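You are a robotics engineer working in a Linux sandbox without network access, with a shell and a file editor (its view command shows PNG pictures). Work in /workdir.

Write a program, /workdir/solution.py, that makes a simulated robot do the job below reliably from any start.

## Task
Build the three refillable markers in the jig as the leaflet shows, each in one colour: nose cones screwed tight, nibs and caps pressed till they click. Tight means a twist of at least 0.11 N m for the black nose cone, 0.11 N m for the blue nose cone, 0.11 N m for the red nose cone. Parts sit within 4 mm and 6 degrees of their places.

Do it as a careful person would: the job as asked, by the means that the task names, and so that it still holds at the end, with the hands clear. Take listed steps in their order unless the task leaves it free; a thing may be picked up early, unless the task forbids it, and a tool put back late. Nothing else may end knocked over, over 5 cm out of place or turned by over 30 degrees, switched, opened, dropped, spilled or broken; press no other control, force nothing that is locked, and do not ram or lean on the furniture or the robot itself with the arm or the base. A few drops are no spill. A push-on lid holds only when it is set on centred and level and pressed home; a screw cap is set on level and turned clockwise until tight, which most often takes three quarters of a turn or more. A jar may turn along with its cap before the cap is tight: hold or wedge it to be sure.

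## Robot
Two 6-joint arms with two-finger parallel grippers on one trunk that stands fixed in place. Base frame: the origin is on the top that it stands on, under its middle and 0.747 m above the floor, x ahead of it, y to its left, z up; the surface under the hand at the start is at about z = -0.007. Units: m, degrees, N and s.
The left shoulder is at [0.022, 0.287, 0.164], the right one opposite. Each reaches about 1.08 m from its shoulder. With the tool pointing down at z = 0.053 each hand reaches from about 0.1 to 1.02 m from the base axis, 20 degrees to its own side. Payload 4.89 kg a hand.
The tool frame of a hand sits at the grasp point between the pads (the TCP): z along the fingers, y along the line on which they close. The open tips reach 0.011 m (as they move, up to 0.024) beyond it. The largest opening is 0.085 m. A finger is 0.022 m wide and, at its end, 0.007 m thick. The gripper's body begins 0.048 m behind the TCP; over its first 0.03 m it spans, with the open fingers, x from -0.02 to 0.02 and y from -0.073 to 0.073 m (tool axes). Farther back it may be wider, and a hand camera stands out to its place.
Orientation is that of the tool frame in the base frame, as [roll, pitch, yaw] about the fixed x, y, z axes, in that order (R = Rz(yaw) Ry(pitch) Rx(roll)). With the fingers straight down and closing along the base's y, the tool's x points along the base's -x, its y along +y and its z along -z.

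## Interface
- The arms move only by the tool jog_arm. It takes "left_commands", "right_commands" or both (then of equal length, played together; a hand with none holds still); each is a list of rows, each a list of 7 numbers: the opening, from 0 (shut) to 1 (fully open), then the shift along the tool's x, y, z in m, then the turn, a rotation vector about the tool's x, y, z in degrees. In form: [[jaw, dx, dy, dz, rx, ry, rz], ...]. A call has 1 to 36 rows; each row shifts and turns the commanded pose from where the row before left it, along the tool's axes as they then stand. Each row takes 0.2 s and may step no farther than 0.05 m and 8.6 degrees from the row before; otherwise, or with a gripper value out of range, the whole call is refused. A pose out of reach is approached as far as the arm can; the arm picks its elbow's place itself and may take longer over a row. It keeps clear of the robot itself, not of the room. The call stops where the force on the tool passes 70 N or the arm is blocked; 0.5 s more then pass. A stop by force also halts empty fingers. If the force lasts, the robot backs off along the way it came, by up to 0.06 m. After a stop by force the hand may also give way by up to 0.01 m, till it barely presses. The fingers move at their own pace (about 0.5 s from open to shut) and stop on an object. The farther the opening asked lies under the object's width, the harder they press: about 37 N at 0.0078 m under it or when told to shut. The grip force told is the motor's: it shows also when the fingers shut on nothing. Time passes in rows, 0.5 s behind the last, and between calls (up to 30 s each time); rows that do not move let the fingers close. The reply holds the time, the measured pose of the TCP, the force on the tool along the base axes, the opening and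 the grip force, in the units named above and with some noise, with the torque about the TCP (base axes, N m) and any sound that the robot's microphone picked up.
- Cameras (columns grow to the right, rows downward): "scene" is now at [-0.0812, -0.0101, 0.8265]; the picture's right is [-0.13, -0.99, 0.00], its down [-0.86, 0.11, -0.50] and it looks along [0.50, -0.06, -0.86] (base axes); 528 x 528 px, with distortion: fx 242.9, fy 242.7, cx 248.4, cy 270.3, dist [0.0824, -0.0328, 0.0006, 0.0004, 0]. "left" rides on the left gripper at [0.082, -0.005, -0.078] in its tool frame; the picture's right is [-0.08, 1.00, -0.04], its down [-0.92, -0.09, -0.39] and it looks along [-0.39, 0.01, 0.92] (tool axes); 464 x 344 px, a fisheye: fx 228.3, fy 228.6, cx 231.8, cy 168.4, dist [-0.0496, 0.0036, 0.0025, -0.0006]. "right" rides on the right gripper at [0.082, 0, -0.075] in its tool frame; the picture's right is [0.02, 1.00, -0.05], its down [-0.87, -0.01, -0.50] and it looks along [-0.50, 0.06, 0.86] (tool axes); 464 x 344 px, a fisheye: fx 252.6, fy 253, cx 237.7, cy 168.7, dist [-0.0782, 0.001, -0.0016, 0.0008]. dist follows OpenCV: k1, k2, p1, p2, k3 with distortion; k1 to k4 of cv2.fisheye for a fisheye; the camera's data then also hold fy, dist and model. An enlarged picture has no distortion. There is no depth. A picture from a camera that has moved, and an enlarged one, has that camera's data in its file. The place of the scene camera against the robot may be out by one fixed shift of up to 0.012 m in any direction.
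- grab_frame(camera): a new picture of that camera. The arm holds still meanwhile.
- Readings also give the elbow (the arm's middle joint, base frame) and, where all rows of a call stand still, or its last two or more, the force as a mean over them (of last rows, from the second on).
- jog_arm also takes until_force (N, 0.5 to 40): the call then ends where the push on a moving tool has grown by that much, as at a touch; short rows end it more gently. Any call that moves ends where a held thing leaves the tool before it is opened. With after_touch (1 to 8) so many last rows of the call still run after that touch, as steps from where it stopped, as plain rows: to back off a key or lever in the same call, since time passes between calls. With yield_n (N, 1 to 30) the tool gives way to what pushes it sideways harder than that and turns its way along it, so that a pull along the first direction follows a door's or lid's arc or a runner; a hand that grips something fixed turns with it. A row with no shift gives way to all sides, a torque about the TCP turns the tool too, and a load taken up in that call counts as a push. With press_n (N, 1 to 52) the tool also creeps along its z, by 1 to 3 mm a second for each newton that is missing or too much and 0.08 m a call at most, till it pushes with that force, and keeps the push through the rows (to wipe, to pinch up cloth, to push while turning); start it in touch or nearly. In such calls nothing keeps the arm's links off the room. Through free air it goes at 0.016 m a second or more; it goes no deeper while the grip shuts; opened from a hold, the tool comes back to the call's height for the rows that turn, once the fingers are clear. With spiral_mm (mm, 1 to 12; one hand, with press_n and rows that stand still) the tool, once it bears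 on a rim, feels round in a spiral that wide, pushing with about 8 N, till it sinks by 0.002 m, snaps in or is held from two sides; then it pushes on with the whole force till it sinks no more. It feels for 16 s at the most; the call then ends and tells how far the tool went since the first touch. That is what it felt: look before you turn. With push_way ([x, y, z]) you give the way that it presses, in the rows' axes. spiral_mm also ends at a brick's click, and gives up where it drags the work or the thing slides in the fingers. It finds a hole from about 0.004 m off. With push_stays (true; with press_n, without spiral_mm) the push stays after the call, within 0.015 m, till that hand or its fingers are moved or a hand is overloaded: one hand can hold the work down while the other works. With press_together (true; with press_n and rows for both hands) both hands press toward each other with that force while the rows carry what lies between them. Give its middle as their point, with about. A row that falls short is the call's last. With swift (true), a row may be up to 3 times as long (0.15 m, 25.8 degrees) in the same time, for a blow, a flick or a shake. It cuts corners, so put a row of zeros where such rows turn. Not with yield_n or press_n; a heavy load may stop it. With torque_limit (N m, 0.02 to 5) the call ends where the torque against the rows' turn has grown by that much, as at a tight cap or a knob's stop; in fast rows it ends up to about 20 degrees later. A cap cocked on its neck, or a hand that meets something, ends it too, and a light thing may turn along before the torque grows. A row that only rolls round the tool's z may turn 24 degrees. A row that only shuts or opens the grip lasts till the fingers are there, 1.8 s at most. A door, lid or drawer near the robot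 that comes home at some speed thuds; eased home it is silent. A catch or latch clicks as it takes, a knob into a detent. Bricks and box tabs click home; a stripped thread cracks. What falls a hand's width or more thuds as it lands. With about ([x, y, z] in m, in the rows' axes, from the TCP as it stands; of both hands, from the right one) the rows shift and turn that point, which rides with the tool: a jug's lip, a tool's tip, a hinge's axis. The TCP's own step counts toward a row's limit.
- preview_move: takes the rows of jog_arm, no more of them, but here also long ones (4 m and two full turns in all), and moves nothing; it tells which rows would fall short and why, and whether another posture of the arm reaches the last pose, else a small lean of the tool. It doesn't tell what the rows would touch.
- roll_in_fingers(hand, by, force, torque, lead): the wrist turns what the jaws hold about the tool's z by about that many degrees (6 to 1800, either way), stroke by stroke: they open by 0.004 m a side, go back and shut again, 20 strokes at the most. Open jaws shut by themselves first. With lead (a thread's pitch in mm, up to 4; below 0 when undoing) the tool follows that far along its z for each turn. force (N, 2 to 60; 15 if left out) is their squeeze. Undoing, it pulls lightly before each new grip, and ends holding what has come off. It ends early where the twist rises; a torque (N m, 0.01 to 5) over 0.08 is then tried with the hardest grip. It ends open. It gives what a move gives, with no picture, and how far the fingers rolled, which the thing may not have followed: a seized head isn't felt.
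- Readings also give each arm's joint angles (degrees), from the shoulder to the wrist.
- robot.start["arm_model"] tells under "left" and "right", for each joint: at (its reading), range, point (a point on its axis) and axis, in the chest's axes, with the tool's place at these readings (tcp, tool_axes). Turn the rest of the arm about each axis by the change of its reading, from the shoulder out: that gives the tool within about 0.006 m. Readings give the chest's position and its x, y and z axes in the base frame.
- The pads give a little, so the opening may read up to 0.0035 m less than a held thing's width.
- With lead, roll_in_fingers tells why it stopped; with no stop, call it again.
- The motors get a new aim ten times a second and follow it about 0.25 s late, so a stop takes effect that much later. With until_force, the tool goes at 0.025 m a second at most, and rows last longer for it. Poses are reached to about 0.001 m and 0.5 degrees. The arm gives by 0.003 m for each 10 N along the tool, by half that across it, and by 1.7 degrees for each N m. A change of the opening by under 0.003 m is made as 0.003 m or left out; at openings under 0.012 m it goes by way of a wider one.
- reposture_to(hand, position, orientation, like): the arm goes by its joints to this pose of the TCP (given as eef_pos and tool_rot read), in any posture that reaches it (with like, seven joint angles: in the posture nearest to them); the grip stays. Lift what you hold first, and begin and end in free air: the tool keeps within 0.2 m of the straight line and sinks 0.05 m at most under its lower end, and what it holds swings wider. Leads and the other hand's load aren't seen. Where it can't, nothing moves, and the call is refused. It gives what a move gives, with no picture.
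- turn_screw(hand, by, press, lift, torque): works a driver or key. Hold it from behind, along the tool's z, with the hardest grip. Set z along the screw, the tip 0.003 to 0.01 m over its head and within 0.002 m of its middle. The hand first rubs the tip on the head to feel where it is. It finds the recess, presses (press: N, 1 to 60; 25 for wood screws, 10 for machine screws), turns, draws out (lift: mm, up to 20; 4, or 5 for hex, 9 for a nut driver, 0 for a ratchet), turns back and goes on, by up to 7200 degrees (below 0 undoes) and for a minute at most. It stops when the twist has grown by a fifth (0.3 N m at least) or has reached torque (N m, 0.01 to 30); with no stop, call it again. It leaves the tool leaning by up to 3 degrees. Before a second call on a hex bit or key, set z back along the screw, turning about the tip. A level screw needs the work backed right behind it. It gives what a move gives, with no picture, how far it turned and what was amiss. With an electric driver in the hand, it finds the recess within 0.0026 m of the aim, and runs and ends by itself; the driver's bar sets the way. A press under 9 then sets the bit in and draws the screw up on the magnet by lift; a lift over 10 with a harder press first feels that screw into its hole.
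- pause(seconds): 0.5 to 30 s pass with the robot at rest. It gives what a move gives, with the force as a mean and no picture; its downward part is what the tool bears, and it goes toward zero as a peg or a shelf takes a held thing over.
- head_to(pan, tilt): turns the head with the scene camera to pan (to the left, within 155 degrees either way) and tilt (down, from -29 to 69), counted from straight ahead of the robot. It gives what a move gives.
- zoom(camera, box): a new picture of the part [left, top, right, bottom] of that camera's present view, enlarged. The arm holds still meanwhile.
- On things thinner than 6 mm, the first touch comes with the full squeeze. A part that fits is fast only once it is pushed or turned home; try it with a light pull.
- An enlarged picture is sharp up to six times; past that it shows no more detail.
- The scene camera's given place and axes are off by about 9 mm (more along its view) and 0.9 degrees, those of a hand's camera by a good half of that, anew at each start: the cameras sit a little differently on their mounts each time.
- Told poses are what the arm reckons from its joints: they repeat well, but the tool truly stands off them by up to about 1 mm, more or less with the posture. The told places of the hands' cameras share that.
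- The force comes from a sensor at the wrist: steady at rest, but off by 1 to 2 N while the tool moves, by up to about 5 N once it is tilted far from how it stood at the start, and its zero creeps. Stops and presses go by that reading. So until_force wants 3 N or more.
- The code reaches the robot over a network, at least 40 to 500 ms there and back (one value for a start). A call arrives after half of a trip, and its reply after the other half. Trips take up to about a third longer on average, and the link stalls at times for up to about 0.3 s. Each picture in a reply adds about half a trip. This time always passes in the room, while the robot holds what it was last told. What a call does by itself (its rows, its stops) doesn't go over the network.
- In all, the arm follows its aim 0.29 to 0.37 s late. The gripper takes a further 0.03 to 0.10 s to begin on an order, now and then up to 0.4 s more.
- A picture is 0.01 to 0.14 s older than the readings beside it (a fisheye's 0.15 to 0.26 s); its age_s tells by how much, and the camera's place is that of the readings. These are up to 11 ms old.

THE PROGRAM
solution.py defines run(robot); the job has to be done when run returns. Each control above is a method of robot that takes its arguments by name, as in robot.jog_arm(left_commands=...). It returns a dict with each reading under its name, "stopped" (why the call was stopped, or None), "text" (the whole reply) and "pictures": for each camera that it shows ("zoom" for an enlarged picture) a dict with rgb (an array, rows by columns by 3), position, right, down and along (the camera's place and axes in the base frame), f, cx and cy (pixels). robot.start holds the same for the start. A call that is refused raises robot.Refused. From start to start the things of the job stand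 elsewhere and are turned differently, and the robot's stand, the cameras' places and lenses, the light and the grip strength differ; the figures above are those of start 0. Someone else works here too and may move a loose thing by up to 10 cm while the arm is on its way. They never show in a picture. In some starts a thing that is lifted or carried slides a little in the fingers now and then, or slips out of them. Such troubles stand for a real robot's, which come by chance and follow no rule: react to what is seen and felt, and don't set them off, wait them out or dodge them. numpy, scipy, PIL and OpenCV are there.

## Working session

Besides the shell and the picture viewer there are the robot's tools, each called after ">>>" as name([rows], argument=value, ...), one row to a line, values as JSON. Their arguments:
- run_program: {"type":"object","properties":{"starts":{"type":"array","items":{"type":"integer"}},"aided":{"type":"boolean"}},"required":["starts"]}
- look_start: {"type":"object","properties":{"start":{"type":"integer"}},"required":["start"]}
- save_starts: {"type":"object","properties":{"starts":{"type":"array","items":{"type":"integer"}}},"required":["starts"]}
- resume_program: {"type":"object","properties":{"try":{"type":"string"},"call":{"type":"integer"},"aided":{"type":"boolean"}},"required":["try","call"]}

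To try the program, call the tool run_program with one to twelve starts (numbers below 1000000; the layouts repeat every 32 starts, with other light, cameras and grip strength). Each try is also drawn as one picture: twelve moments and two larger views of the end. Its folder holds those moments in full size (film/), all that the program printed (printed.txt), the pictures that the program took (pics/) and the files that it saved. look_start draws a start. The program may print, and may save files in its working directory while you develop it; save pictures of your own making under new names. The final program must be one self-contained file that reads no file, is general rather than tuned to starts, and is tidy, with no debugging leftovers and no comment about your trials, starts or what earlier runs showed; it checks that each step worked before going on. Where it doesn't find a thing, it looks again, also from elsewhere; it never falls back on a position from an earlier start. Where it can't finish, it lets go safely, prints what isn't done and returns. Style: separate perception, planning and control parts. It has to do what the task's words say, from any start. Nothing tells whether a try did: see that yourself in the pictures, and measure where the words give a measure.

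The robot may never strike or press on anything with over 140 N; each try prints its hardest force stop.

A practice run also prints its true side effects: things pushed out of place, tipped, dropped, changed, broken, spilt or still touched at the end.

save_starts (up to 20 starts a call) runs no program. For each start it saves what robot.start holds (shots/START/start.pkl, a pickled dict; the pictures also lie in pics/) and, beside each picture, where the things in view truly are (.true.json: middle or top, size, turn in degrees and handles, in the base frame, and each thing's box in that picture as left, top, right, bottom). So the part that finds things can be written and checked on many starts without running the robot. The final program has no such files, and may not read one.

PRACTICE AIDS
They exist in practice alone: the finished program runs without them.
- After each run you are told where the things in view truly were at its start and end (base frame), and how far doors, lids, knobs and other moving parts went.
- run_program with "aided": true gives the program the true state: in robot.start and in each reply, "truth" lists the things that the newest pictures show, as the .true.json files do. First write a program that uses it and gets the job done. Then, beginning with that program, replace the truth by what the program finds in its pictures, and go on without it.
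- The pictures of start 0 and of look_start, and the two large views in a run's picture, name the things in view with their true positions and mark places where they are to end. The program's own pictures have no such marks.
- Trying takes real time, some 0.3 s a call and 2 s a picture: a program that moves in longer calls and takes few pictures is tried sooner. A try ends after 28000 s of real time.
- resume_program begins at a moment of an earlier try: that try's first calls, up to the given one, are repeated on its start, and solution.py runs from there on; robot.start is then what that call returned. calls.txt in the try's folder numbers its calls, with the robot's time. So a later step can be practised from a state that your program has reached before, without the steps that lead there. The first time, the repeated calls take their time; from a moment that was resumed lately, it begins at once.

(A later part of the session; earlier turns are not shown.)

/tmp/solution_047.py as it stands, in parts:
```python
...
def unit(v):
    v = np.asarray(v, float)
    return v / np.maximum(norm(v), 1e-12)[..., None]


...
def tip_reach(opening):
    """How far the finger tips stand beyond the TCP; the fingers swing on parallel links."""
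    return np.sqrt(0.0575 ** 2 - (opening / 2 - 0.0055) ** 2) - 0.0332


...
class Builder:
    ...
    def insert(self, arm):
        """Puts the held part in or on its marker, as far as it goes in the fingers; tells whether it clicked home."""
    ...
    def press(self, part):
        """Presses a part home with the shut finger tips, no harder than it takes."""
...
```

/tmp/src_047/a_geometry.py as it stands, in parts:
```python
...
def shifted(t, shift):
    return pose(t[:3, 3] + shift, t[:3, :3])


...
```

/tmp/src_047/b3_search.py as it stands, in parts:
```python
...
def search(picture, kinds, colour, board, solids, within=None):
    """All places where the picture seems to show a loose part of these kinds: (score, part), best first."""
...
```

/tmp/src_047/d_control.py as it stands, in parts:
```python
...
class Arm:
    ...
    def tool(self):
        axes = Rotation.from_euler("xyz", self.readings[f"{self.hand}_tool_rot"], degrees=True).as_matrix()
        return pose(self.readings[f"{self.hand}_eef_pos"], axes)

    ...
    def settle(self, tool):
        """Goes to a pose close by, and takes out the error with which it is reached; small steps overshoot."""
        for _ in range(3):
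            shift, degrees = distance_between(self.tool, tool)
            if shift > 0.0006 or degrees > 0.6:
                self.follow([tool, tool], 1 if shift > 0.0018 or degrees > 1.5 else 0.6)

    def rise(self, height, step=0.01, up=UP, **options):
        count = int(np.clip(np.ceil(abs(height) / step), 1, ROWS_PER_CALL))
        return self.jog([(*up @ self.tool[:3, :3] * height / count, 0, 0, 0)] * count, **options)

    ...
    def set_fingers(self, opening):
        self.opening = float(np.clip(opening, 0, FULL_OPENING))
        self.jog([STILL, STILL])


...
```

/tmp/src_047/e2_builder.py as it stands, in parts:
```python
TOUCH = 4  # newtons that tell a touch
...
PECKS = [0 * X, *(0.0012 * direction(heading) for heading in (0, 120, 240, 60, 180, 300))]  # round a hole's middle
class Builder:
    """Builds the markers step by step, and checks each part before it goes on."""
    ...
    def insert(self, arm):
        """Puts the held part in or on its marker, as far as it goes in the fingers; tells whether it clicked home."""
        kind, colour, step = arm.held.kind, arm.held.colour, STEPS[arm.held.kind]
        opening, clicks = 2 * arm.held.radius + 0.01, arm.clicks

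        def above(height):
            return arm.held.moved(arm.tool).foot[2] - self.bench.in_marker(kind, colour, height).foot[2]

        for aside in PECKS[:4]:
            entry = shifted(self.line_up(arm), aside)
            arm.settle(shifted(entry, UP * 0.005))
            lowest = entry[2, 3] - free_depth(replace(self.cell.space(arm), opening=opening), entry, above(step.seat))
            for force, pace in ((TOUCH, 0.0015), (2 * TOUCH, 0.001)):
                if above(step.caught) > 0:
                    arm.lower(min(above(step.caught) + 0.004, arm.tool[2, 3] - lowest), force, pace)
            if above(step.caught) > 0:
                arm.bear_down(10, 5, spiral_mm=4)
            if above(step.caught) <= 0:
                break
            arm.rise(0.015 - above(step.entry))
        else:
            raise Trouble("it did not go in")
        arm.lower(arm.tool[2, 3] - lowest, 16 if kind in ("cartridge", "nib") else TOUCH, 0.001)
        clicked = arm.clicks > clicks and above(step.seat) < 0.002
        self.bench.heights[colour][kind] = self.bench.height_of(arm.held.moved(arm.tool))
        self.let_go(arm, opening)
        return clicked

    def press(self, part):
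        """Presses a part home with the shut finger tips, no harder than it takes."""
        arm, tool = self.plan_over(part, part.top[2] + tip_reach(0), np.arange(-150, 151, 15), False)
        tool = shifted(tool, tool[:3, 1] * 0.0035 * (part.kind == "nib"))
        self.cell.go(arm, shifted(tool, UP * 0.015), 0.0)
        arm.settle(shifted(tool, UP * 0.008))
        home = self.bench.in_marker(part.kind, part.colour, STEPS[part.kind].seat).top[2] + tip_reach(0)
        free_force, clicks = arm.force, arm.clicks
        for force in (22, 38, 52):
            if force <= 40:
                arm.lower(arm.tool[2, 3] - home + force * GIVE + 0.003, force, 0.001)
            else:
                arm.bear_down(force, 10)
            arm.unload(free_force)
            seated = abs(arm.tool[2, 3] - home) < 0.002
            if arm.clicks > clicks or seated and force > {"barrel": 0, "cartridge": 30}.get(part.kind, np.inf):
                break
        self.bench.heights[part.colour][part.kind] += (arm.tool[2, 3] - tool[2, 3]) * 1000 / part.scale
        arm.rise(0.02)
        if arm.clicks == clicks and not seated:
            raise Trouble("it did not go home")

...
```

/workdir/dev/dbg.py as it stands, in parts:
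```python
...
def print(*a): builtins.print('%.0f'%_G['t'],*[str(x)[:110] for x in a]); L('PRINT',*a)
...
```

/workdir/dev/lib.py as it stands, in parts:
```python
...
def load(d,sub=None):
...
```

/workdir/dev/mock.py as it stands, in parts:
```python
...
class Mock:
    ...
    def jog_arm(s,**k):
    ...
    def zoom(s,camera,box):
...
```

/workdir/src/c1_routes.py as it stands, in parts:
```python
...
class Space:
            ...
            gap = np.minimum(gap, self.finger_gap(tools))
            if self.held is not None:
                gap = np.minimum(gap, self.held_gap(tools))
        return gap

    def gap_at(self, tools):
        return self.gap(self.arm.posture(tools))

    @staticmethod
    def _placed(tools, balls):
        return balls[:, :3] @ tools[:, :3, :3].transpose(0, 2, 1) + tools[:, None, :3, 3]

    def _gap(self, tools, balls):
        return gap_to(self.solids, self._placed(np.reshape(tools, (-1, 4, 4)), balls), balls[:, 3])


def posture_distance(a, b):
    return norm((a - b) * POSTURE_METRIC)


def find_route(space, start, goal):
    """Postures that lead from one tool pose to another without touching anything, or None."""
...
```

View /tmp/v.png

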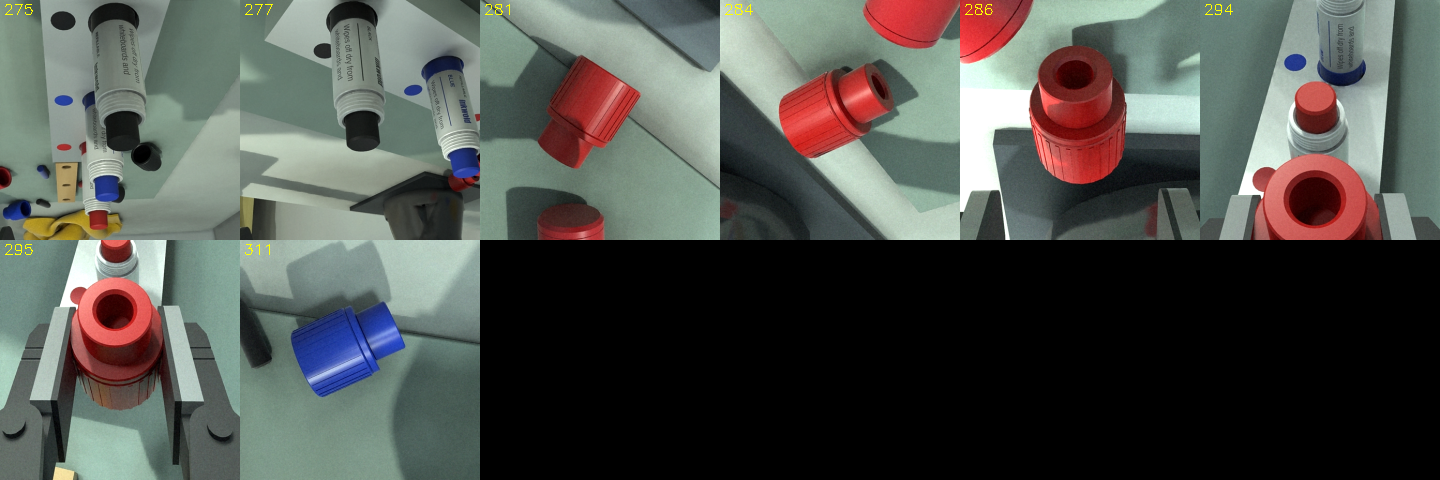

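```bash
cd /workdir && cat src/*.py > /tmp/solution_047.py && cmp /tmp/solution_047.py solution.py && rm -rf /tmp/src_047 && cp -r src /tmp/src_047 && cat > dev/peek.py <<'E'
def show(r, hand):
    print({k: r[k] for k in r if k.startswith(hand) and 'joint' not in k and 'elbow' not in k}, r.get('stopped'), r.get('heard'))
def run(robot):
    s = robot.start
    hand = min(('left', 'right'), key=lambda h: s[h + '_eef_pos'][2])
    show(s, hand)
    r = robot.zoom(camera=hand, box=[130, 110, 340, 320])
    p = s[hand + '_eef_pos']
    for t in r.get('truth', []):
        if 'centre' in t and abs(t['centre'][0] - p[0]) + abs(t['centre'][1] - p[1]) < 0.06:
            print(t['name'], t['centre'], t.get('tilt'))
    robot.zoom(camera='scene', box=[200, 200, 340, 340])
E
cp dev/peek.py solution.py
```

```text
(no output)
```

>>> resume_program(try="047_start168", call=262, aided=true)

```text
start 168: the program ran to its end; ended at 549 s after 2 calls; force stops 0; side effects: rm nose red is still touched; picture: runs/048_start168/film.png
truly, at the start (base frame, m): black barrel middle [0.278, 0.224, 0.022], turned 89.0 degrees; black ink cartridge middle [0.43, 0.158, 0.059], turned -114.0 degrees; blue barrel middle [0.277, 0.16, 0.022], turned -91.0 degrees; blue ink cartridge middle [0.429, 0.094, 0.059], turned 157.0 degrees; red barrel middle [0.276, 0.096, 0.022], turned -91.0 degrees; red ink cartridge middle [0.431, 0.223, 0.059], turned 126.0 degrees; black nose cone middle [0.454, -0.265, 0.017], turned -52.0 degrees; black felt nib middle [0.315, -0.459, 0.007], turned 14.0 degrees; black broad cap middle [0.419, -0.387, 0.016], turned -32.0 degrees; blue nose cone middle [0.269, -0.458, 0.017], turned -146.0 degrees; blue felt nib middle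 [0.324, -0.321, 0.007], turned -3.0 degrees; blue broad cap middle [0.629, -0.28, 0.007], turned 15.0 degrees; red nose cone middle [0.206, -0.353, 0.017], turned 3.0 degrees; red felt nib middle [0.385, -0.358, 0.007], turned -10.0 degrees; red broad cap middle [0.257, -0.32, 0.016], turned 39.0 degrees; refillable marker leaflet middle [0.64, 0.104, 0.126], turned -91.0 degrees
truly, at the end (base frame, m): black barrel middle [0.384, -0.014, 0.059], turned -80.0 degrees; black ink cartridge middle [0.384, -0.015, 0.068], turned -131.0 degrees; blue barrel middle [0.384, -0.093, 0.059], turned 140.0 degrees; blue ink cartridge middle [0.384, -0.093, 0.068], turned 139.0 degrees; red barrel middle [0.383, -0.172, 0.059], turned 132.0 degrees; red ink cartridge middle [0.383, -0.172, 0.068], turned 88.0 degrees; black nose cone middle [0.457, -0.262, 0.016], turned 36.0 degrees; black felt nib middle [0.316, -0.458, 0.007], turned 32.0 degrees; black broad cap middle [0.42, -0.385, 0.016], turned 56.0 degrees; blue nose cone middle [0.27, -0.46, 0.017], turned -57.0 degrees; blue felt nib middle [0.324, -0.321, 0.007], turned 12.0 degrees; blue broad cap middle [0.629, -0.28, 0.007], turned 15.0 degrees; red nose cone middle [0.384, -0.174, 0.129], turned -66.0 degrees; red felt nib middle [0.385, -0.358, 0.007], turned -36.0 degrees; red broad cap middle [0.259, -0.322, 0.016], turned -51.0 degrees; marker jig middle [0.378, -0.093, 0.023], turned -91.0 degrees
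{'right_eef_pos': [0.3859, -0.1881, 0.1324], 'right_tool_rot': [-179.1, -63.1, 98.9], 'right_ft_force': [-2.5, 1.9, 1.7], 'right_ft_torque': [-0.18, -0.2, -0.29], 'right_gripper_width': 0.0281, 'right_finger_force': 39.3} stopped in row 3 (right hand): the force on the tool changed by as much as was asked; the commanded pose now lies on the row's line, as far along as the tool got None
red barrel [0.383, -0.172, 0.059] 0
red ink cartridge [0.383, -0.172, 0.068] 0
red nose cone [0.384, -0.174, 0.129] 3
```

>>> resume_program(try="047_start168", call=264, aided=true)

```text
start 168: the program ran to its end; ended at 552 s after 2 calls; force stops 0; side effects: rm nose red on the floor; picture: runs/049_start168/film.png
truly, at the start (base frame, m): black barrel middle [0.278, 0.224, 0.022], turned 89.0 degrees; black ink cartridge middle [0.43, 0.158, 0.059], turned -114.0 degrees; blue barrel middle [0.277, 0.16, 0.022], turned -91.0 degrees; blue ink cartridge middle [0.429, 0.094, 0.059], turned 157.0 degrees; red barrel middle [0.276, 0.096, 0.022], turned -91.0 degrees; red ink cartridge middle [0.431, 0.223, 0.059], turned 126.0 degrees; black nose cone middle [0.454, -0.265, 0.017], turned -52.0 degrees; black felt nib middle [0.315, -0.459, 0.007], turned 14.0 degrees; black broad cap middle [0.419, -0.387, 0.016], turned -32.0 degrees; blue nose cone middle [0.269, -0.458, 0.017], turned -146.0 degrees; blue felt nib middle [0.324, -0.321, 0.007], turned -3.0 degrees; blue broad cap middle [0.629, -0.28, 0.007], turned 15.0 degrees; red nose cone middle [0.206, -0.353, 0.017], turned 3.0 degrees; red felt nib middle [0.385, -0.358, 0.007], turned -10.0 degrees; red broad cap middle [0.257, -0.32, 0.016], turned 39.0 degrees; refillable marker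 leaflet middle [0.64, 0.104, 0.126], turned -91.0 degrees
truly, at the end (base frame, m): black barrel middle [0.384, -0.014, 0.059], turned -80.0 degrees; black ink cartridge middle [0.384, -0.015, 0.068], turned -131.0 degrees; blue barrel middle [0.384, -0.093, 0.059], turned 140.0 degrees; blue ink cartridge middle [0.384, -0.093, 0.068], turned 139.0 degrees; red barrel middle [0.382, -0.172, 0.059], turned 134.0 degrees; red ink cartridge middle [0.383, -0.172, 0.068], turned 90.0 degrees; black nose cone middle [0.457, -0.262, 0.016], turned 36.0 degrees; black felt nib middle [0.316, -0.458, 0.007], turned 32.0 degrees; black broad cap middle [0.42, -0.385, 0.016], turned 56.0 degrees; blue felt nib middle [0.324, -0.321, 0.007], turned 12.0 degrees; blue broad cap middle [0.629, -0.28, 0.007], turned 15.0 degrees; red nose cone middle [-0.118, -0.36, -0.196], turned -79.0 degrees; red felt nib middle [0.385, -0.358, 0.007], turned -36.0 degrees; red broad cap middle [0.259, -0.322, 0.016], turned -51.0 degrees; marker jig middle [0.378, -0.093, 0.023], turned -91.0 degrees; marker parts board middle [0.358, -0.092, 0.014], turned -91.0 degrees
{'right_eef_pos': [0.3855, -0.188, 0.1797], 'right_tool_rot': [-178.8, -62.6, 98.6], 'right_ft_force': [-2.1, 1.5, 0.9], 'right_ft_torque': [-0.21, -0.17, -0.22], 'right_gripper_width': 0.0392, 'right_finger_force': 0.0} None None
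red barrel [0.382, -0.172, 0.059] 0
red ink cartridge [0.383, -0.172, 0.068] 0
```

>>> resume_program(try="047_start168", call=263, aided=true)

```text
start 168: the program ran to its end; ended at 550 s after 2 calls; force stops 0; side effects: rm nose red on the floor; the hand isn't clear of rm barrel red; picture: runs/050_start168/film.png
truly, at the start (base frame, m): black barrel middle [0.278, 0.224, 0.022], turned 89.0 degrees; black ink cartridge middle [0.43, 0.158, 0.059], turned -114.0 degrees; blue barrel middle [0.277, 0.16, 0.022], turned -91.0 degrees; blue ink cartridge middle [0.429, 0.094, 0.059], turned 157.0 degrees; red barrel middle [0.276, 0.096, 0.022], turned -91.0 degrees; red ink cartridge middle [0.431, 0.223, 0.059], turned 126.0 degrees; black nose cone middle [0.454, -0.265, 0.017], turned -52.0 degrees; black felt nib middle [0.315, -0.459, 0.007], turned 14.0 degrees; black broad cap middle [0.419, -0.387, 0.016], turned -32.0 degrees; blue nose cone middle [0.269, -0.458, 0.017], turned -146.0 degrees; blue felt nib middle [0.324, -0.321, 0.007], turned -3.0 degrees; blue broad cap middle [0.629, -0.28, 0.007], turned 15.0 degrees; red nose cone middle [0.206, -0.353, 0.017], turned 3.0 degrees; red felt nib middle [0.385, -0.358, 0.007], turned -10.0 degrees; red broad cap middle [0.257, -0.32, 0.016], turned 39.0 degrees; refillable marker leaflet middle [0.64, 0.104, 0.126], turned -91.0 degrees
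truly, at the end (base frame, m): black barrel middle [0.384, -0.014, 0.059], turned -80.0 degrees; black ink cartridge middle [0.384, -0.015, 0.068], turned -131.0 degrees; blue barrel middle [0.384, -0.093, 0.059], turned 140.0 degrees; blue ink cartridge middle [0.384, -0.093, 0.068], turned 139.0 degrees; red barrel middle [0.382, -0.172, 0.059], turned 134.0 degrees; red ink cartridge middle [0.383, -0.172, 0.068], turned 90.0 degrees; black nose cone middle [0.457, -0.262, 0.016], turned 36.0 degrees; black broad cap middle [0.42, -0.385, 0.016], turned 56.0 degrees; blue felt nib middle [0.324, -0.321, 0.007], turned 12.0 degrees; blue broad cap middle [0.629, -0.28, 0.007], turned 15.0 degrees; red nose cone middle [0.119, -0.148, 0.008], turned -133.0 degrees; red felt nib middle [0.385, -0.358, 0.007], turned -36.0 degrees; red broad cap middle [0.259, -0.322, 0.016], turned -51.0 degrees; marker jig middle [0.378, -0.093, 0.023], turned -91.0 degrees; marker parts board middle [0.358, -0.092, 0.014], turned -91.0 degrees; refillable marker leaflet middle [0.64, 0.104, 0.126], turned -91.0 degrees
{'right_eef_pos': [0.3856, -0.1879, 0.1323], 'right_tool_rot': [-178.8, -62.6, 98.6], 'right_ft_force': [-2.5, 1.6, 1.0], 'right_mean force': [-2.44, 1.48, 1.25], 'right_ft_torque': [-0.21, -0.19, -0.26], 'right_gripper_width': 0.0392, 'right_finger_force': 0.0} None thud
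red barrel [0.382, -0.172, 0.059] 0
red ink cartridge [0.383, -0.172, 0.068] 0
```

```bash
cd /workdir && python3 - <<'E'
import glob,cv2,numpy as np
T=[]
for r in ('048','050','049'):
    fs=sorted(glob.glob(f'runs/{r}_start168/pics/*zoom.png'),key=lambda f:int(f.split('/')[-1].split('_')[0]))[-2:]
    print(fs)
    T.append(np.vstack([cv2.resize(cv2.imread(f),(400,400)) for f in fs]))
cv2.imwrite('/tmp/v.png',np.hstack(T))
E
```

```text
['runs/048_start168/pics/302_zoom.png', 'runs/048_start168/pics/303_zoom.png']
['runs/050_start168/pics/304_zoom.png', 'runs/050_start168/pics/305_zoom.png']
['runs/049_start168/pics/305_zoom.png', 'runs/049_start168/pics/306_zoom.png']
```

View /tmp/v.png

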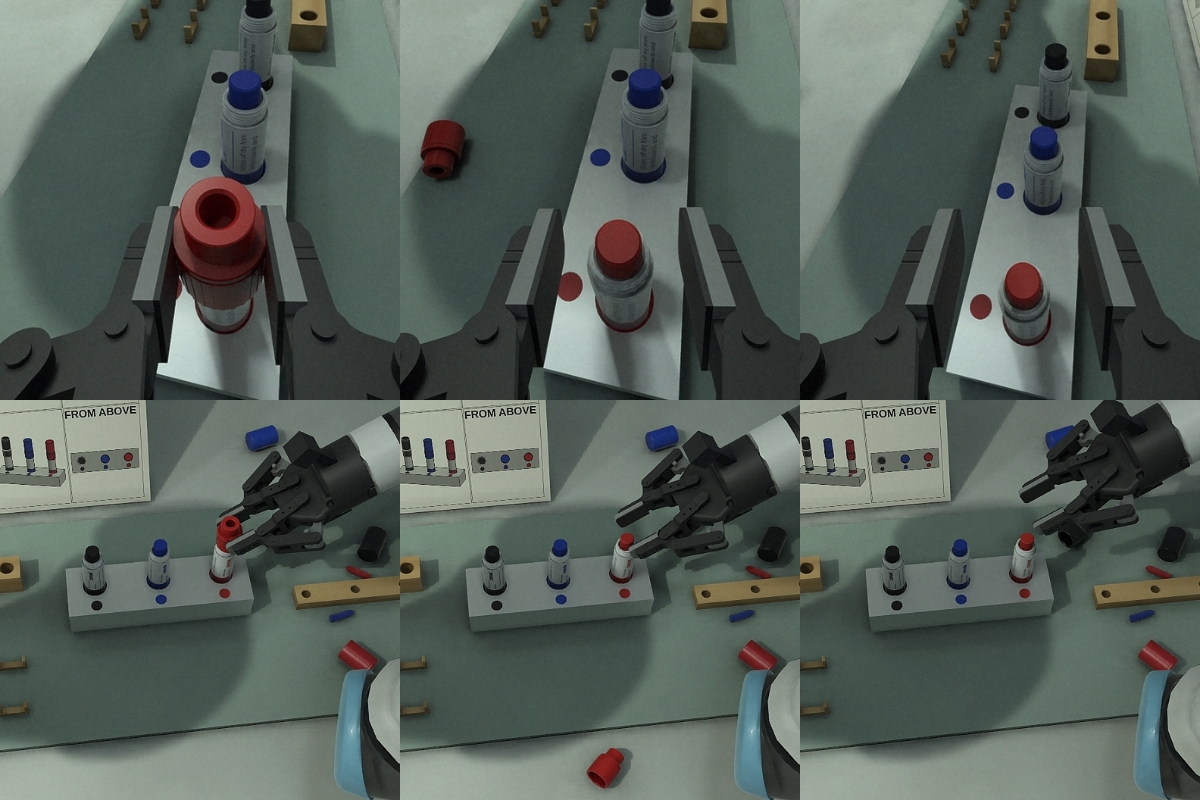

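```bash
cd /workdir && cp /tmp/solution_047.py solution.py && export OMP_NUM_THREADS=1 && n=$(grep -n "> screw" runs/043_start106/log.txt | head -1 | cut -d: -f1); sed -n "$((n-20)),$((n+8))p" runs/043_start106/log.txt | sed -E 's/ +/ /g' | cut -c1-200; grep -n -A12 "def in_marker" src/a_geometry.py;  grep -n -A6 "def height_of" src/a_geometry.py; grep -n -A6 "def floor(" src/a_geometry.py; grep -n -A28 "^def fit_held" src/*.py | cut -d- -f3- | cut -c1-130
```

```text
 484.7 #237 jog r 2 [0.4158, -0.3651, 0.0341] 151.6 F [1.2, 0.5, 0.4] M 0.0 w 0.0285 42.0
 486.3 #238 jog r 4 [0.4159, -0.3653, 0.0691] 151.6 F [0.9, 0.8, -0.6] M 0.01 w 0.0285 41.9
 486.3 #238 > insert right
 492.1 #239 jog r 25 [0.4312, -0.2019, 0.1623] 10.2 F [-0.5, 2.5, -2.7] M 0.29 w 0.0285 42.0
 492.1 #239 > see_target right red
 492.1 #240 pic 68 see_target right d0.19 el57
 492.1 #240 fit_outlines 0.80 n48 [ 0.1 -0.5 -0.2] <red cartridge [ 0.3551 -0.1729 0.0691] ax[ 0.01 -0.01 1. ] err[-0.9 -0.9 -0.9] tilt0>
 492.1 #240 < see_target [ 0.0001 -0.0005 -0. ] cpu0.1
 492.1 #240 > see_held right
 492.1 #241 pic 69 see_held right d0.12 el71
 492.1 #241 fit_held [0.7609 <red cone [ 0.4164 -0.1966 0.1569] ax[ 0.01 -0.01 1. ] err[ 0.4 -1.6 -0.1] tilt1>] was err[ 0.7 -1.3 -0.2] tilt1
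 494.3 #242 jog r 5 [0.3705, -0.1791, 0.1598] 11.6 F [0.1, 1.7, -2.4] M 0.22 w 0.0285 42.0
 495.4 #243 jog r 2 [0.3707, -0.1791, 0.1526] 11.3 F [0.2, 2.6, -2.1] M 0.33 w 0.0285 41.7
 499.3 #244 jog r 16 {'until_force': 4} [0.3712, -0.1793, 0.1324] 11.3 F [-0.2, 2.1, -1.4] M 0.29 w 0.0285 41.5 stopped in row 16 (right hand): the force on the tool changed by as much as was asked; t
 500.6 #245 jog r 13 {'until_force': 4} [0.3712, -0.1794, 0.1324] 11.3 F [-0.1, 2.1, -1.2] M 0.28 w 0.0285 41.8 stopped in row 4 (right hand): the force on the tool changed by as much as was asked; th
 500.6 #245 > let_go right 0.03938
 501.9 #246 jog r 2 [0.3712, -0.1794, 0.1324] 11.3 F [0.1, 2.4, -2.4] M 0.31 w 0.0392 0.2
 503.7 #247 jog r 5 [0.3711, -0.1792, 0.1785] 11.3 F [0.1, 2.2, -2.4] M 0.28 w 0.0396 0.0
 503.7 #247 < let_go <red cone [ 0.3563 -0.1743 0.1271] ax[ 0.02 -0.01 1. ] err[-59.7 20.7 -29.9] tilt1> cpu0.0
 503.7 #247 < insert False cpu0.3
 503.7 #247 > screw <red cone [ 0.3556 -0.1729 0.1271] ax[ 0.01 -0.01 1. ] err[-60.4 22.1 -29.9] tilt1>
 511.7 #248 jog r 36 [0.3561, -0.1727, 0.1849] -159.7 F [1.4, -0.2, 0.5] M 0.01 w 0.0326 0.2
 512.9 #249 jog r 2 [0.356, -0.1728, 0.1849] -159.7 F [1.4, 0.1, 0.7] M 0.02 w 0.0326 0.0
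 514.0 #250 jog r 2 [0.3564, -0.1728, 0.1788] -160.3 F [0.9, -0.5, -0.1] M 0.01 w 0.0326 0.0
 515.1 #251 jog r 2 [0.3563, -0.1728, 0.1788] -159.6 F [1.0, -0.3, -0.3] M 0.01 w 0.0326 0.1
 516.3 #252 jog r 2 [0.3549, -0.1737, 0.1798] -160.2 F [1.0, -0.2, 0.0] M 0.0 w 0.0326 0.0
 519.0 #253 jog r 10 {'until_force': 4} [0.3552, -0.1735, 0.1596] -160.2 F [1.1, -0.1, 0.4] M 0.01 w 0.0326 0.0
 520.1 #254 jog r 2 [0.3552, -0.1735, 0.1597] -160.2 F [0.9, 0.2, 0.2] M 0.01 w 0.0326 0.0
 521.3 #255 jog r 2 [0.3559, -0.1727, 0.1588] -160.2 F [1.2, -0.2, 0.1] M 0.0 w 0.0326 0.0
543:    def in_marker(self, kind, colour, height):
544-        """The part in line with its marker, with its foot at a height as in STEPS."""
545-        scale, axis = self.jig.scale, self.axes[colour]
546-        return Part(kind, colour, scale, self.jig.floor(colour) + axis * height * scale / 1000, axis)
547-
548-    def height_of(self, part):
549-        return (part.foot - self.jig.floor(part.colour))[2] * 1000 / self.jig.scale
550-
551-    def marker(self, colour):
552-        return [self.in_marker(kind, colour, height) for kind, height in self.heights[colour].items()]
553-
554-    def parts(self):
555-        return [*self.loose.values(), *(part for colour in COLOURS for part in self.marker(colour))]
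548:    def height_of(self, part):
549-        return (part.foot - self.jig.floor(part.colour))[2] * 1000 / self.jig.scale
550-
551-    def marker(self, colour):
552-        return [self.in_marker(kind, colour, height) for kind, height in self.heights[colour].items()]
553-
554-    def parts(self):
291:    def floor(self, colour):
292-        return self.point(colour, self.HOLE_X, self.FLOOR)
293-
294-    @property
295-    def dots(self):
296-        return [Part("dot", c, self.scale, self.point(c, self.DOT_X, self.HEIGHT), UP) for c in self.colours]
297-
src/b3_search.py:182:def fit_held(part, picture, tool, solids):
    """How a part sits between the fingers: (match, part).

    It counts as slid, or tipped too, only if that fits clearly better.
    """
    across = unit(np.cross(tool[:3, 1], part.centre - picture.place))
    axes = np.column_stack([across, tool[:3, 1], np.cross(across, tool[:3, 1])])  # z is the depth, which hardly shows
    fits = []
    for shift, tip, reach, odds in ((0.0004, 0.2, 0.001, 0), (0.004, 0.3, 0.005, 0.05), (0.004, 8, 0.007, 0.22)):
        free = freedom((shift, 0.0005, 0.0002), (0.3, tip, 0.3), axes)
        fits.append((fit_outlines([part], [picture], free, reach, solids), odds))
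    fit = max(fits, key=lambda f: f[0].match - f[1])[0]
    return fit.match, part.moved(fit.motion)
```

```bash
cd /workdir && export OMP_NUM_THREADS=1 && cat > dev/rel.py <<'E'
import sys,glob,re,pickle,numpy as np,collections
LEN=dict(barrel=100,cartridge=108,cone=40,nib=34,cap=41)
out=collections.defaultdict(list)
for run in sys.argv[1:]:
  for d in sorted(glob.glob(f'/workdir/runs/{run}_start*')):
    try: f=open(d+'/pics.pkl','rb'); lines=open(d+'/log.txt').read().split('\n')
    except OSError: continue
    jig=None
    while jig is None:
        try: r=pickle.load(f)
        except EOFError: break
        if r['tag']=='add': jig=r['state']['jig']
    if jig is None: continue
    s=jig['scale']; z0=jig['frame'][2,3]+0.008*s
    for i,l in enumerate(lines):
        m=re.search(r'< let_go <(\w+) (\w+) \[([^\]]*)\]',l)
        if m and '< insert' in lines[i+1]:
            z=float(m[3].split()[2]); h=(z-z0)*1000/s-LEN[m[2]]/2
            j=max(k for k in range(i) if '> insert' in lines[k]); seg='\n'.join(lines[j:i])
            out[m[2]].append((h,d.split('/')[-1],m[1],seg.count('until_force'),seg.count('spiral_mm'),'thud' in seg))
for k,v in out.items():
    h=np.array([x[0] for x in v]); print(k,len(h),np.percentile(h,[0,2,10,25,50,75,90,98,100]).round(1),'lowers',collections.Counter(x[3] for x in v),'spirals',sum(x[4]>0 for x in v))
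    if k in('cone',):
        print(np.histogram(h,np.arange(94,101.1,.5)))
        for x in sorted(v)[-12:]: print('   ',round(x[0],1),x[1:])
        by=collections.defaultdict(list)
        for x in v: by[x[1]].append(round(x[0],1))
        print(list(by.values()))
E
timeout 500 python3 dev/rel.py 035 036 039 040 043 | sed 's/np.float64//g'
```

```text
barrel 116 [-2.9 -1.5 -1.  -0.6  0.   0.5  1.1  5.8 13.4] lowers Counter({2: 94, 3: 22}) spirals 4
cartridge 116 [19.6 20.6 22.6 24.3 42.7 94.1 94.6 95.  95.2] lowers Counter({2: 114, 3: 2}) spirals 1
cone 116 [93.4 95.  95.5 95.9 96.6 97.  97.9 98.9 99.4] lowers Counter({2: 116}) spirals 0
(array([ 0,  1, 12, 16, 19, 36, 11, 11,  3,  3,  2,  0,  0,  0]), array([ 94. ,  94.5,  95. ,  95.5,  96. ,  96.5,  97. ,  97.5,  98. ,
        98.5,  99. ,  99.5, 100. , 100.5, 101. ]))
    97.9 ('036_start45', 'blue', 2, 0, False)
    98.0 ('036_start45', 'black', 2, 0, False)
    98.0 ('043_start98', 'black', 2, 0, False)
    98.0 ('043_start98', 'blue', 2, 0, False)
    98.1 ('043_start122', 'blue', 2, 0, False)
    98.2 ('043_start106', 'blue', 2, 0, False)
    98.4 ('043_start106', 'black', 2, 0, False)
    98.8 ('035_start0', 'red', 2, 0, False)
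    98.9 ('043_start119', 'blue', 2, 0, False)
    98.9 ('036_start40', 'red', 2, 0, False)
    99.3 ('043_start159', 'black', 2, 0, False)
    99.4 ('036_start46', 'black', 2, 0, False)
[[(98.8), (96.7), (97.3)], [(97.5), (96.6), (97.2)], [(96.1), (97.2), (97.1)], [(96.5), (96.0), (96.9)], [(96.5), (96.4), (96.8)], [(96.9), (97.5), (95.9)], [(97.0), (97.5), (96.7)], [(95.5), (95.8), (95.7)], [(96.6), (96.8), (96.7)], [(95.4), (95.7), (95.7)], [(96.4), (96.9), (96.6)], [(93.9), (95.1), (93.4)], [(96.7), (96.2), (94.9)], [(97.0), (97.3), (96.9)], [(96.4), (97.0), (96.0)], [(96.4), (95.7), (96.3)], [(95.2), (95.4), (95.3)], [(98.9), (96.2), (96.4)], [(95.8), (95.3), (95.7)], [(96.2), (96.2), (96.6)], [(95.5), (95.5), (95.7)], [(97.7), (97.9), (98.0)], [(96.7), (96.5), (99.4)], [(97.2), (96.8)], [(97.6), (96.9), (97.5)], [(96.5), (96.4), (96.5)], [(95.4), (95.8), (96.5)], [(96.8), (96.9), (96.5)], [(95.6), (95.6), (95.5)], [(97.9), (98.2), (98.4)], [(96.9), (97.0), (96.7)], [(96.1), (96.7), (96.0)], [(95.8), (98.9), (96.2)], [(97.0), (96.6), (96.7)], [(96.9), (96.9), (97.1)], [(95.3), (98.1), (95.3)], [(97.0), (97.3), (99.3)], [(96.6), (97.3), (97.0)], [(97.3), (98.0), (98.0)]]
nib 116 [115.7 116.4 116.8 117.  117.4 117.7 117.9 118.2 118.9] lowers Counter({2: 116}) spirals 0
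cap 115 [116.9 117.5 118.  118.4 118.7 119.  119.4 119.7 121.4] lowers Counter({2: 114, 3: 1}) spirals 1
```

```bash
cd /workdir && cat > dev/peek2.py <<'E'
import numpy as np
from scipy.spatial.transform import Rotation
def show(r, hand):
    print(r['time_s'], [r[hand + k] for k in ('_eef_pos', '_ft_force', '_gripper_width')], [y for y in r['text'].split('\n') if not y.startswith(('left_','right_','time_s','chest','head'))])
def look(robot, hand, p):
    r = robot.zoom(camera=hand, box=[130, 110, 340, 320])
    print('   ', [(t['name'], t['centre'], t.get('tilt')) for t in r.get('truth', []) if 'centre' in t and abs(t['centre'][0] - p[0]) + abs(t['centre'][1] - p[1]) < 0.05])
def run(robot):
    s = robot.start
    hand = min(('left', 'right'), key=lambda h: s[h + '_eef_pos'][2])
    show(s, hand); p = s[hand + '_eef_pos']; w = s[hand + '_gripper_width']
    R = Rotation.from_euler('xyz', s[hand + '_tool_rot'], degrees=True).as_matrix()
    look(robot, hand, p)
    r = robot.jog_arm(**{hand + '_commands': [[(w - 0.0105) / 0.085] + [0] * 6] * 5}, press_n=10, push_way=[-float(v) for v in R[2]], spiral_mm=4)
    show(r, hand); look(robot, hand, p)
    r = robot.jog_arm(**{hand + '_commands': [[(w + 0.011) / 0.085] + [0] * 6] * 2})
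    show(r, hand); look(robot, hand, p)
E
cp dev/peek2.py solution.py; awk '$1>=298 && $1<420' runs/047_start168/calls.txt | awk '{printf "%s:%s:%s ", $1,$2,substr($4,1,1)}'
```

```text
298:642.7:j 299:643.9:j 300:645.0:j 301:648.2:j 302:649.5:j 303:651.1:j 304:658.1:j 305:658.2:z 306:658.5:z 307:660.7:j 308:661.8:j 309:665.5:j 310:667.3:j 311:668.6:j 312:669.9:j 313:671.7:j 314:679.0:j 315:680.1:j 316:681.3:j 317:684.0:j 318:685.2:j 319:686.4:j 320:687.5:j 321:688.9:j 322:690.6:j 323:696.4:j 324:697.6:j 325:698.7:j 326:700.5:j 327:705.2:j 328:706.4:j 329:707.7:j 330:709.5:j 331:714.7:j 332:715.8:j 333:717.0:j 334:718.1:j 335:719.5:j 336:724.2:j 337:725.4:j 338:726.5:j 339:727.7:j 340:729.1:j 341:730.8:j 342:737.6:j 343:738.8:j 344:740.0:j 345:741.3:j 346:745.9:j 347:747.0:j 348:748.2:j 349:749.3:j 350:750.7:j 351:752.4:j 352:755.2:j 353:756.6:j 354:759.3:j 355:760.5:j 356:761.8:j 357:763.6:j 358:765.9:j 359:767.1:j 360:768.4:j 361:769.8:j 362:772.5:j 363:772.6:z 364:776.0:j 365:776.1:z 366:779.3:j 367:779.5:z 368:783.5:j 369:783.7:z 370:787.9:j 371:788.1:z 372:789.4:j 373:792.5:j 374:793.7:j 375:795.0:j 376:796.6:j 377:802.7:j 378:802.9:z 379:803.2:z 380:805.3:j 381:806.5:j 382:807.6:j 383:811.4:j 384:813.1:j 385:814.4:j 386:815.8:j 387:817.6:j 388:825.1:j 389:826.2:j 390:829.0:j 391:830.3:j 392:832.1:j 393:838.6:j 394:839.7:j 395:840.9:j 396:842.2:j 397:846.8:j 398:848.0:j 399:849.3:j 400:851.1:j 401:856.2:j 402:857.4:j 403:858.8:j 404:863.5:j 405:864.7:j 406:866.0:j 407:867.8:j 408:874.2:j 409:875.4:j 410:876.5:j 411:877.9:j 412:882.6:j 413:883.8:j 414:884.9:j 415:886.1:j 416:887.4:j 417:889.2:j 418:892.7:j 419:894.1:j 
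```

>>> resume_program(try="047_start168", call=262, aided=true)

```text
start 168: the program ran to its end; ended at 568 s after 5 calls; force stops 0; side effects: the hand isn't clear of rm barrel red; picture: runs/051_start168/film.png
truly, at the start (base frame, m): black barrel middle [0.278, 0.224, 0.022], turned 89.0 degrees; black ink cartridge middle [0.43, 0.158, 0.059], turned -114.0 degrees; blue barrel middle [0.277, 0.16, 0.022], turned -91.0 degrees; blue ink cartridge middle [0.429, 0.094, 0.059], turned 157.0 degrees; red barrel middle [0.276, 0.096, 0.022], turned -91.0 degrees; red ink cartridge middle [0.431, 0.223, 0.059], turned 126.0 degrees; black nose cone middle [0.454, -0.265, 0.017], turned -52.0 degrees; black felt nib middle [0.315, -0.459, 0.007], turned 14.0 degrees; black broad cap middle [0.419, -0.387, 0.016], turned -32.0 degrees; blue nose cone middle [0.269, -0.458, 0.017], turned -146.0 degrees; blue felt nib middle [0.324, -0.321, 0.007], turned -3.0 degrees; blue broad cap middle [0.629, -0.28, 0.007], turned 15.0 degrees; red nose cone middle [0.206, -0.353, 0.017], turned 3.0 degrees; red felt nib middle [0.385, -0.358, 0.007], turned -10.0 degrees; red broad cap middle [0.257, -0.32, 0.016], turned 39.0 degrees; refillable marker leaflet middle [0.64, 0.104, 0.126], turned -91.0 degrees
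truly, at the end (base frame, m): black barrel middle [0.384, -0.014, 0.059], turned -80.0 degrees; black ink cartridge middle [0.384, -0.015, 0.068], turned -131.0 degrees; blue barrel middle [0.384, -0.093, 0.059], turned 140.0 degrees; blue ink cartridge middle [0.384, -0.093, 0.068], turned 139.0 degrees; red barrel middle [0.383, -0.172, 0.059], turned 133.0 degrees; black broad cap middle [0.42, -0.385, 0.016], turned 56.0 degrees; blue felt nib middle [0.324, -0.321, 0.007], turned 12.0 degrees; blue broad cap middle [0.629, -0.28, 0.007], turned 15.0 degrees; red nose cone middle [0.383, -0.172, 0.124], turned -58.0 degrees; red felt nib middle [0.385, -0.359, 0.007], turned -36.0 degrees; red broad cap middle [0.259, -0.322, 0.016], turned -51.0 degrees; marker jig middle [0.378, -0.093, 0.023], turned -91.0 degrees; marker parts board middle [0.358, -0.092, 0.014], turned -91.0 degrees; refillable marker leaflet middle [0.64, 0.104, 0.126], turned -91.0 degrees
548.5 [[0.3859, -0.1881, 0.1324], [-2.5, 1.9, 1.7], 0.0281] ["right joints allow a turn about the tool's z of: [130.0, -210.0]", "stopped in row 3 (right hand): the force on the tool changed by as much as was asked; the commanded pose now lies on the row's line, as far along as the tool got"]
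    [('red barrel', [0.383, -0.172, 0.059], 0), ('red nose cone', [0.384, -0.174, 0.129], 3)]
566.1 [[0.3855, -0.1871, 0.1321], [-1.3, 1.4, 9.4], 0.0281] ["right joints allow a turn about the tool's z of: [130.0, -210.0]", 'the right tool went since the first touch: [-0.0005, 0.0007, 0.0]']
    [('red barrel', [0.382, -0.171, 0.059], 1), ('red nose cone', [0.383, -0.173, 0.129], 3)]
568.1 [[0.3852, -0.1869, 0.132], [-2.7, 1.5, 1.3], 0.0392] ["right joints allow a turn about the tool's z of: [130.0, -210.0]"]
    [('red barrel', [0.383, -0.172, 0.059], 0), ('red nose cone', [0.383, -0.172, 0.124], 0)]
```

```bash
cd /workdir && cp /tmp/solution_047.py solution.py && export OMP_NUM_THREADS=1 && cat > dev/rel2.py <<'E'
import sys,glob,re,pickle,numpy as np,collections
sys.path.insert(0,'/tmp'); import solution_047 as S
np.set_printoptions(precision=1,suppress=True,linewidth=200)
rows=[]; E=collections.defaultdict(list)
vec=lambda s:np.array([float(x) for x in re.findall(r'-?\d+\.?\d*',s)])
for run in sys.argv[1:]:
  for d in sorted(glob.glob(f'/workdir/runs/{run}_start*')):
    try: f=open(d+'/pics.pkl','rb'); lines=open(d+'/log.txt').read().split('\n')
    except OSError: continue
    jig=None; car={}
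    while True:
        try: r=pickle.load(f)
        except EOFError: break
        if r['tag']=='add' and jig is None: jig=r['state']['jig']
        if r['tag']=='see_held': car[r['n']]=r['carrier']
    if jig is None: continue
    s=jig['scale']; z0=jig['frame'][2,3]+0.008*s; press={}
    for i,l in enumerate(lines):
        m=re.search(r'> press <(\w+) cartridge',l)
        if m:
            j=next(k for k in range(i+1,len(lines)) if 'jog' not in lines[k]); q=re.search(r'jog (\w) \d+ (\{.*\})? *\[([^\]]*)\]',lines[j-2])
            press[m[1]]=(q[1],(vec(q[3])[2]-S.tip_reach(0)-z0)*1000/s-113.2)
        m=re.search(r'< let_go <(\w+) (\w+) \[([^\]]*)\]',l)
        if m and '< insert' in lines[i+1]:
            j=max(k for k in range(i) if '> insert' in lines[k]); seg='\n'.join(lines[j:i])
            try:
                T=car[int(re.search(r'pic (\d+) see_held',seg)[1])]
                et=vec(re.search(r'fit_outlines.*err\[([^\]]*)\]',seg)[1]); eh=vec(re.search(r'fit_held.*?err\[([^\]]*)\]',seg)[1]); tl=re.search(r'fit_held.*?tilt(\d+)',seg)[1]
            except Exception: continue
            a=S.unit(T[:3,2]*[1,1,0]); b=np.cross([0,0,1],a); e=eh-et
            E[m[2]].append([e@a,e@b,e[2],eh@a,eh@b,eh[2],et@a,et@b,et[2]])
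            if m[2]=='cone':
                h=(vec(m[3])[2]-z0)*1000/s-20; rows.append((h-press.get(m[1],(0,np.nan))[1],h,press.get(m[1],('-',))[0]+lines[j].split()[-1][0],d.split('/')[-1],m[1],e@a,e@b,e[2],tl))
r=np.array([x[0] for x in rows]); print(np.histogram(r[np.isfinite(r)],np.arange(93,101.1,.5))[0],np.isnan(r).sum())
rows=sorted(x for x in rows if np.isfinite(x[0]))
for x in rows[:3]+rows[-14:]: print('%.1f %.1f %s %s %s along %.1f across %.1f z %.1f tilt %s'%x)
for k,v in E.items(): v=np.array(v); print(k,len(v),np.median(v,0),v.std(0))
E
timeout 550 python3 dev/rel2.py 035 036 039 040 043; awk '$1>=195 && $1<245' runs/046_start35/calls.txt | awk '{printf "%s:%s:%s ", $1,$2,substr($4,1,1)}'
```

```text
[ 2  0  0  1  3  8 22 20 28 17  9  2  1  3  0  0] 0
93.2 93.9 rr 035_start5 red along 0.9 across -1.3 z -1.7 tilt 3
93.2 93.4 lr 035_start5 black along 1.6 across 1.2 z -2.3 tilt 2
94.9 94.9 lr 036_start33 black along -1.0 across -0.8 z 0.0 tilt 1
98.1 98.4 lr 043_start106 black along -0.8 across 0.6 z 1.3 tilt 0
98.2 97.7 ll 036_start45 red along -0.1 across 0.2 z 0.0 tilt 1
98.2 97.5 lr 035_start25 blue along -0.2 across -0.1 z 0.5 tilt 1
98.2 97.6 lr 040_start74 red along -0.4 across 0.7 z -0.2 tilt 1
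98.3 98.0 lr 043_start98 blue along 1.0 across -0.4 z -0.2 tilt 1
98.3 98.0 lr 036_start45 black along -0.1 across -0.0 z 0.5 tilt 1
98.3 98.1 lr 043_start122 blue along -0.1 across 0.1 z 0.5 tilt 2
98.4 98.0 lr 043_start98 black along 1.5 across -0.2 z -0.1 tilt 1
98.6 97.9 lr 036_start45 blue along -0.2 across 0.5 z 0.8 tilt 0
98.7 98.9 lr 043_start119 blue along -0.4 across -0.8 z 0.1 tilt 2
99.3 98.8 ll 035_start0 red along -1.0 across -0.1 z 1.0 tilt 1
99.5 98.9 lr 036_start40 red along 0.3 across -0.9 z -0.4 tilt 0
99.7 99.4 lr 036_start46 black along 2.5 across -0.5 z -1.0 tilt 3
99.7 99.3 lr 043_start159 black along 1.7 across -0.3 z -0.4 tilt 4
cone 116 [-0.1  0.2  0.1 -0.2 -0.1  0.2 -0.  -0.3  0.1] [0.8 0.7 0.7 0.6 0.4 0.6 0.6 0.8 0.5]
nib 116 [-0.1  0.   0.2 -0.1  0.1  0.1 -0.  -0.  -0.1] [0.6 0.5 0.6 0.5 0.6 0.5 0.5 0.6 0.5]
cap 115 [-0.   0.1  0.1 -0.3  0.   0.1 -0.1 -0.   0. ] [0.5 0.6 0.6 0.4 0.4 0.6 0.4 0.6 0.4]
195:407.4:j 196:408.5:j 197:409.7:j 198:412.3:j 199:412.4:z 200:415.7:j 201:415.8:z 202:418.8:j 203:418.9:z 204:423.0:j 205:423.1:z 206:426.1:j 207:426.2:z 208:427.4:j 209:428.5:j 210:429.7:j 211:432.8:j 212:433.9:j 213:435.2:j 214:437.0:j 215:439.4:j 216:439.5:z 217:439.6:z 218:441.3:j 219:442.4:j 220:444.9:j 221:450.2:j 222:451.5:j 223:453.1:j 224:454.6:j 225:455.8:j 226:456.9:j 227:458.0:j 228:463.1:j 229:467.1:j 230:469.8:j 231:470.9:j 232:472.1:j 233:473.2:j 234:475.6:j 235:475.7:z 236:478.9:j 237:479.0:z 238:482.3:j 239:482.4:z 240:488.6:j 241:488.7:z 242:491.9:j 243:492.0:z 244:492.1:z 
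```

```bash
cd /workdir && python3 - <<'E'
p='src/e2_builder.py'; s=open(p).read()
a='''        clicked = arm.clicks > clicks and above(step.seat) < 0.002
'''
b='''        if kind == "cone" and above(step.rest) > 0.0005:
            self.nestle(arm)
        clicked = arm.clicks > clicks and above(step.seat) < 0.002
'''
assert a in s; s=s.replace(a,b)
a='''    def press(self, part):
'''
b='''    @staticmethod
    def nestle(arm):
        """Feels to all sides whether the held part, which may stand on a rim, goes deeper; if not, puts it back."""
        first = arm.tool
        for aside in PECKS[::-1]:
            arm.rise(0.002)
            arm.settle(shifted(first, UP * 0.002 + 1.5 * aside))
            arm.lower(0.009, TOUCH, 0.001)
            if arm.tool[2, 3] < first[2, 3] - 0.0015:
                return

    def press(self, part):
'''
assert a in s; s=s.replace(a,b); open(p,'w').write(s)
E
cat > dev/peek3.py <<'E'

def look(robot, hand, p):
    r = robot.zoom(camera=hand, box=[130, 110, 340, 320])
    print('   ', [(t['name'], t['centre'], t.get('tilt')) for t in r.get('truth', []) if 'centre' in t and abs(t['centre'][0] - p[0]) + abs(t['centre'][1] - p[1]) < 0.05])
def run(robot):
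    s = robot.start
    hand = min(('left', 'right'), key=lambda h: s[h + '_eef_pos'][2])
    arm = Arm.__new__(Arm); arm.robot, arm.hand, arm.readings, arm.clicks = robot, hand, dict(s), 0
    w = arm.width; arm.opening = w - 0.0107; p = s[hand + '_eef_pos']
    low = arm.lower
    def lower(*a):
        f = arm.force; r = low(*a); print(((arm.tool[:3, 3] - p) * 1000).round(1), f, arm.force, r); return r
    arm.lower = lower
    look(robot, hand, p); Builder.nestle(arm); look(robot, hand, p)
    print('again, now that it is down'); Builder.nestle(arm); look(robot, hand, p)
    arm.set_fingers(w + 0.011); look(robot, hand, p)
E
cat src/*.py dev/peek3.py > solution.py
```

```text
(no output)
```

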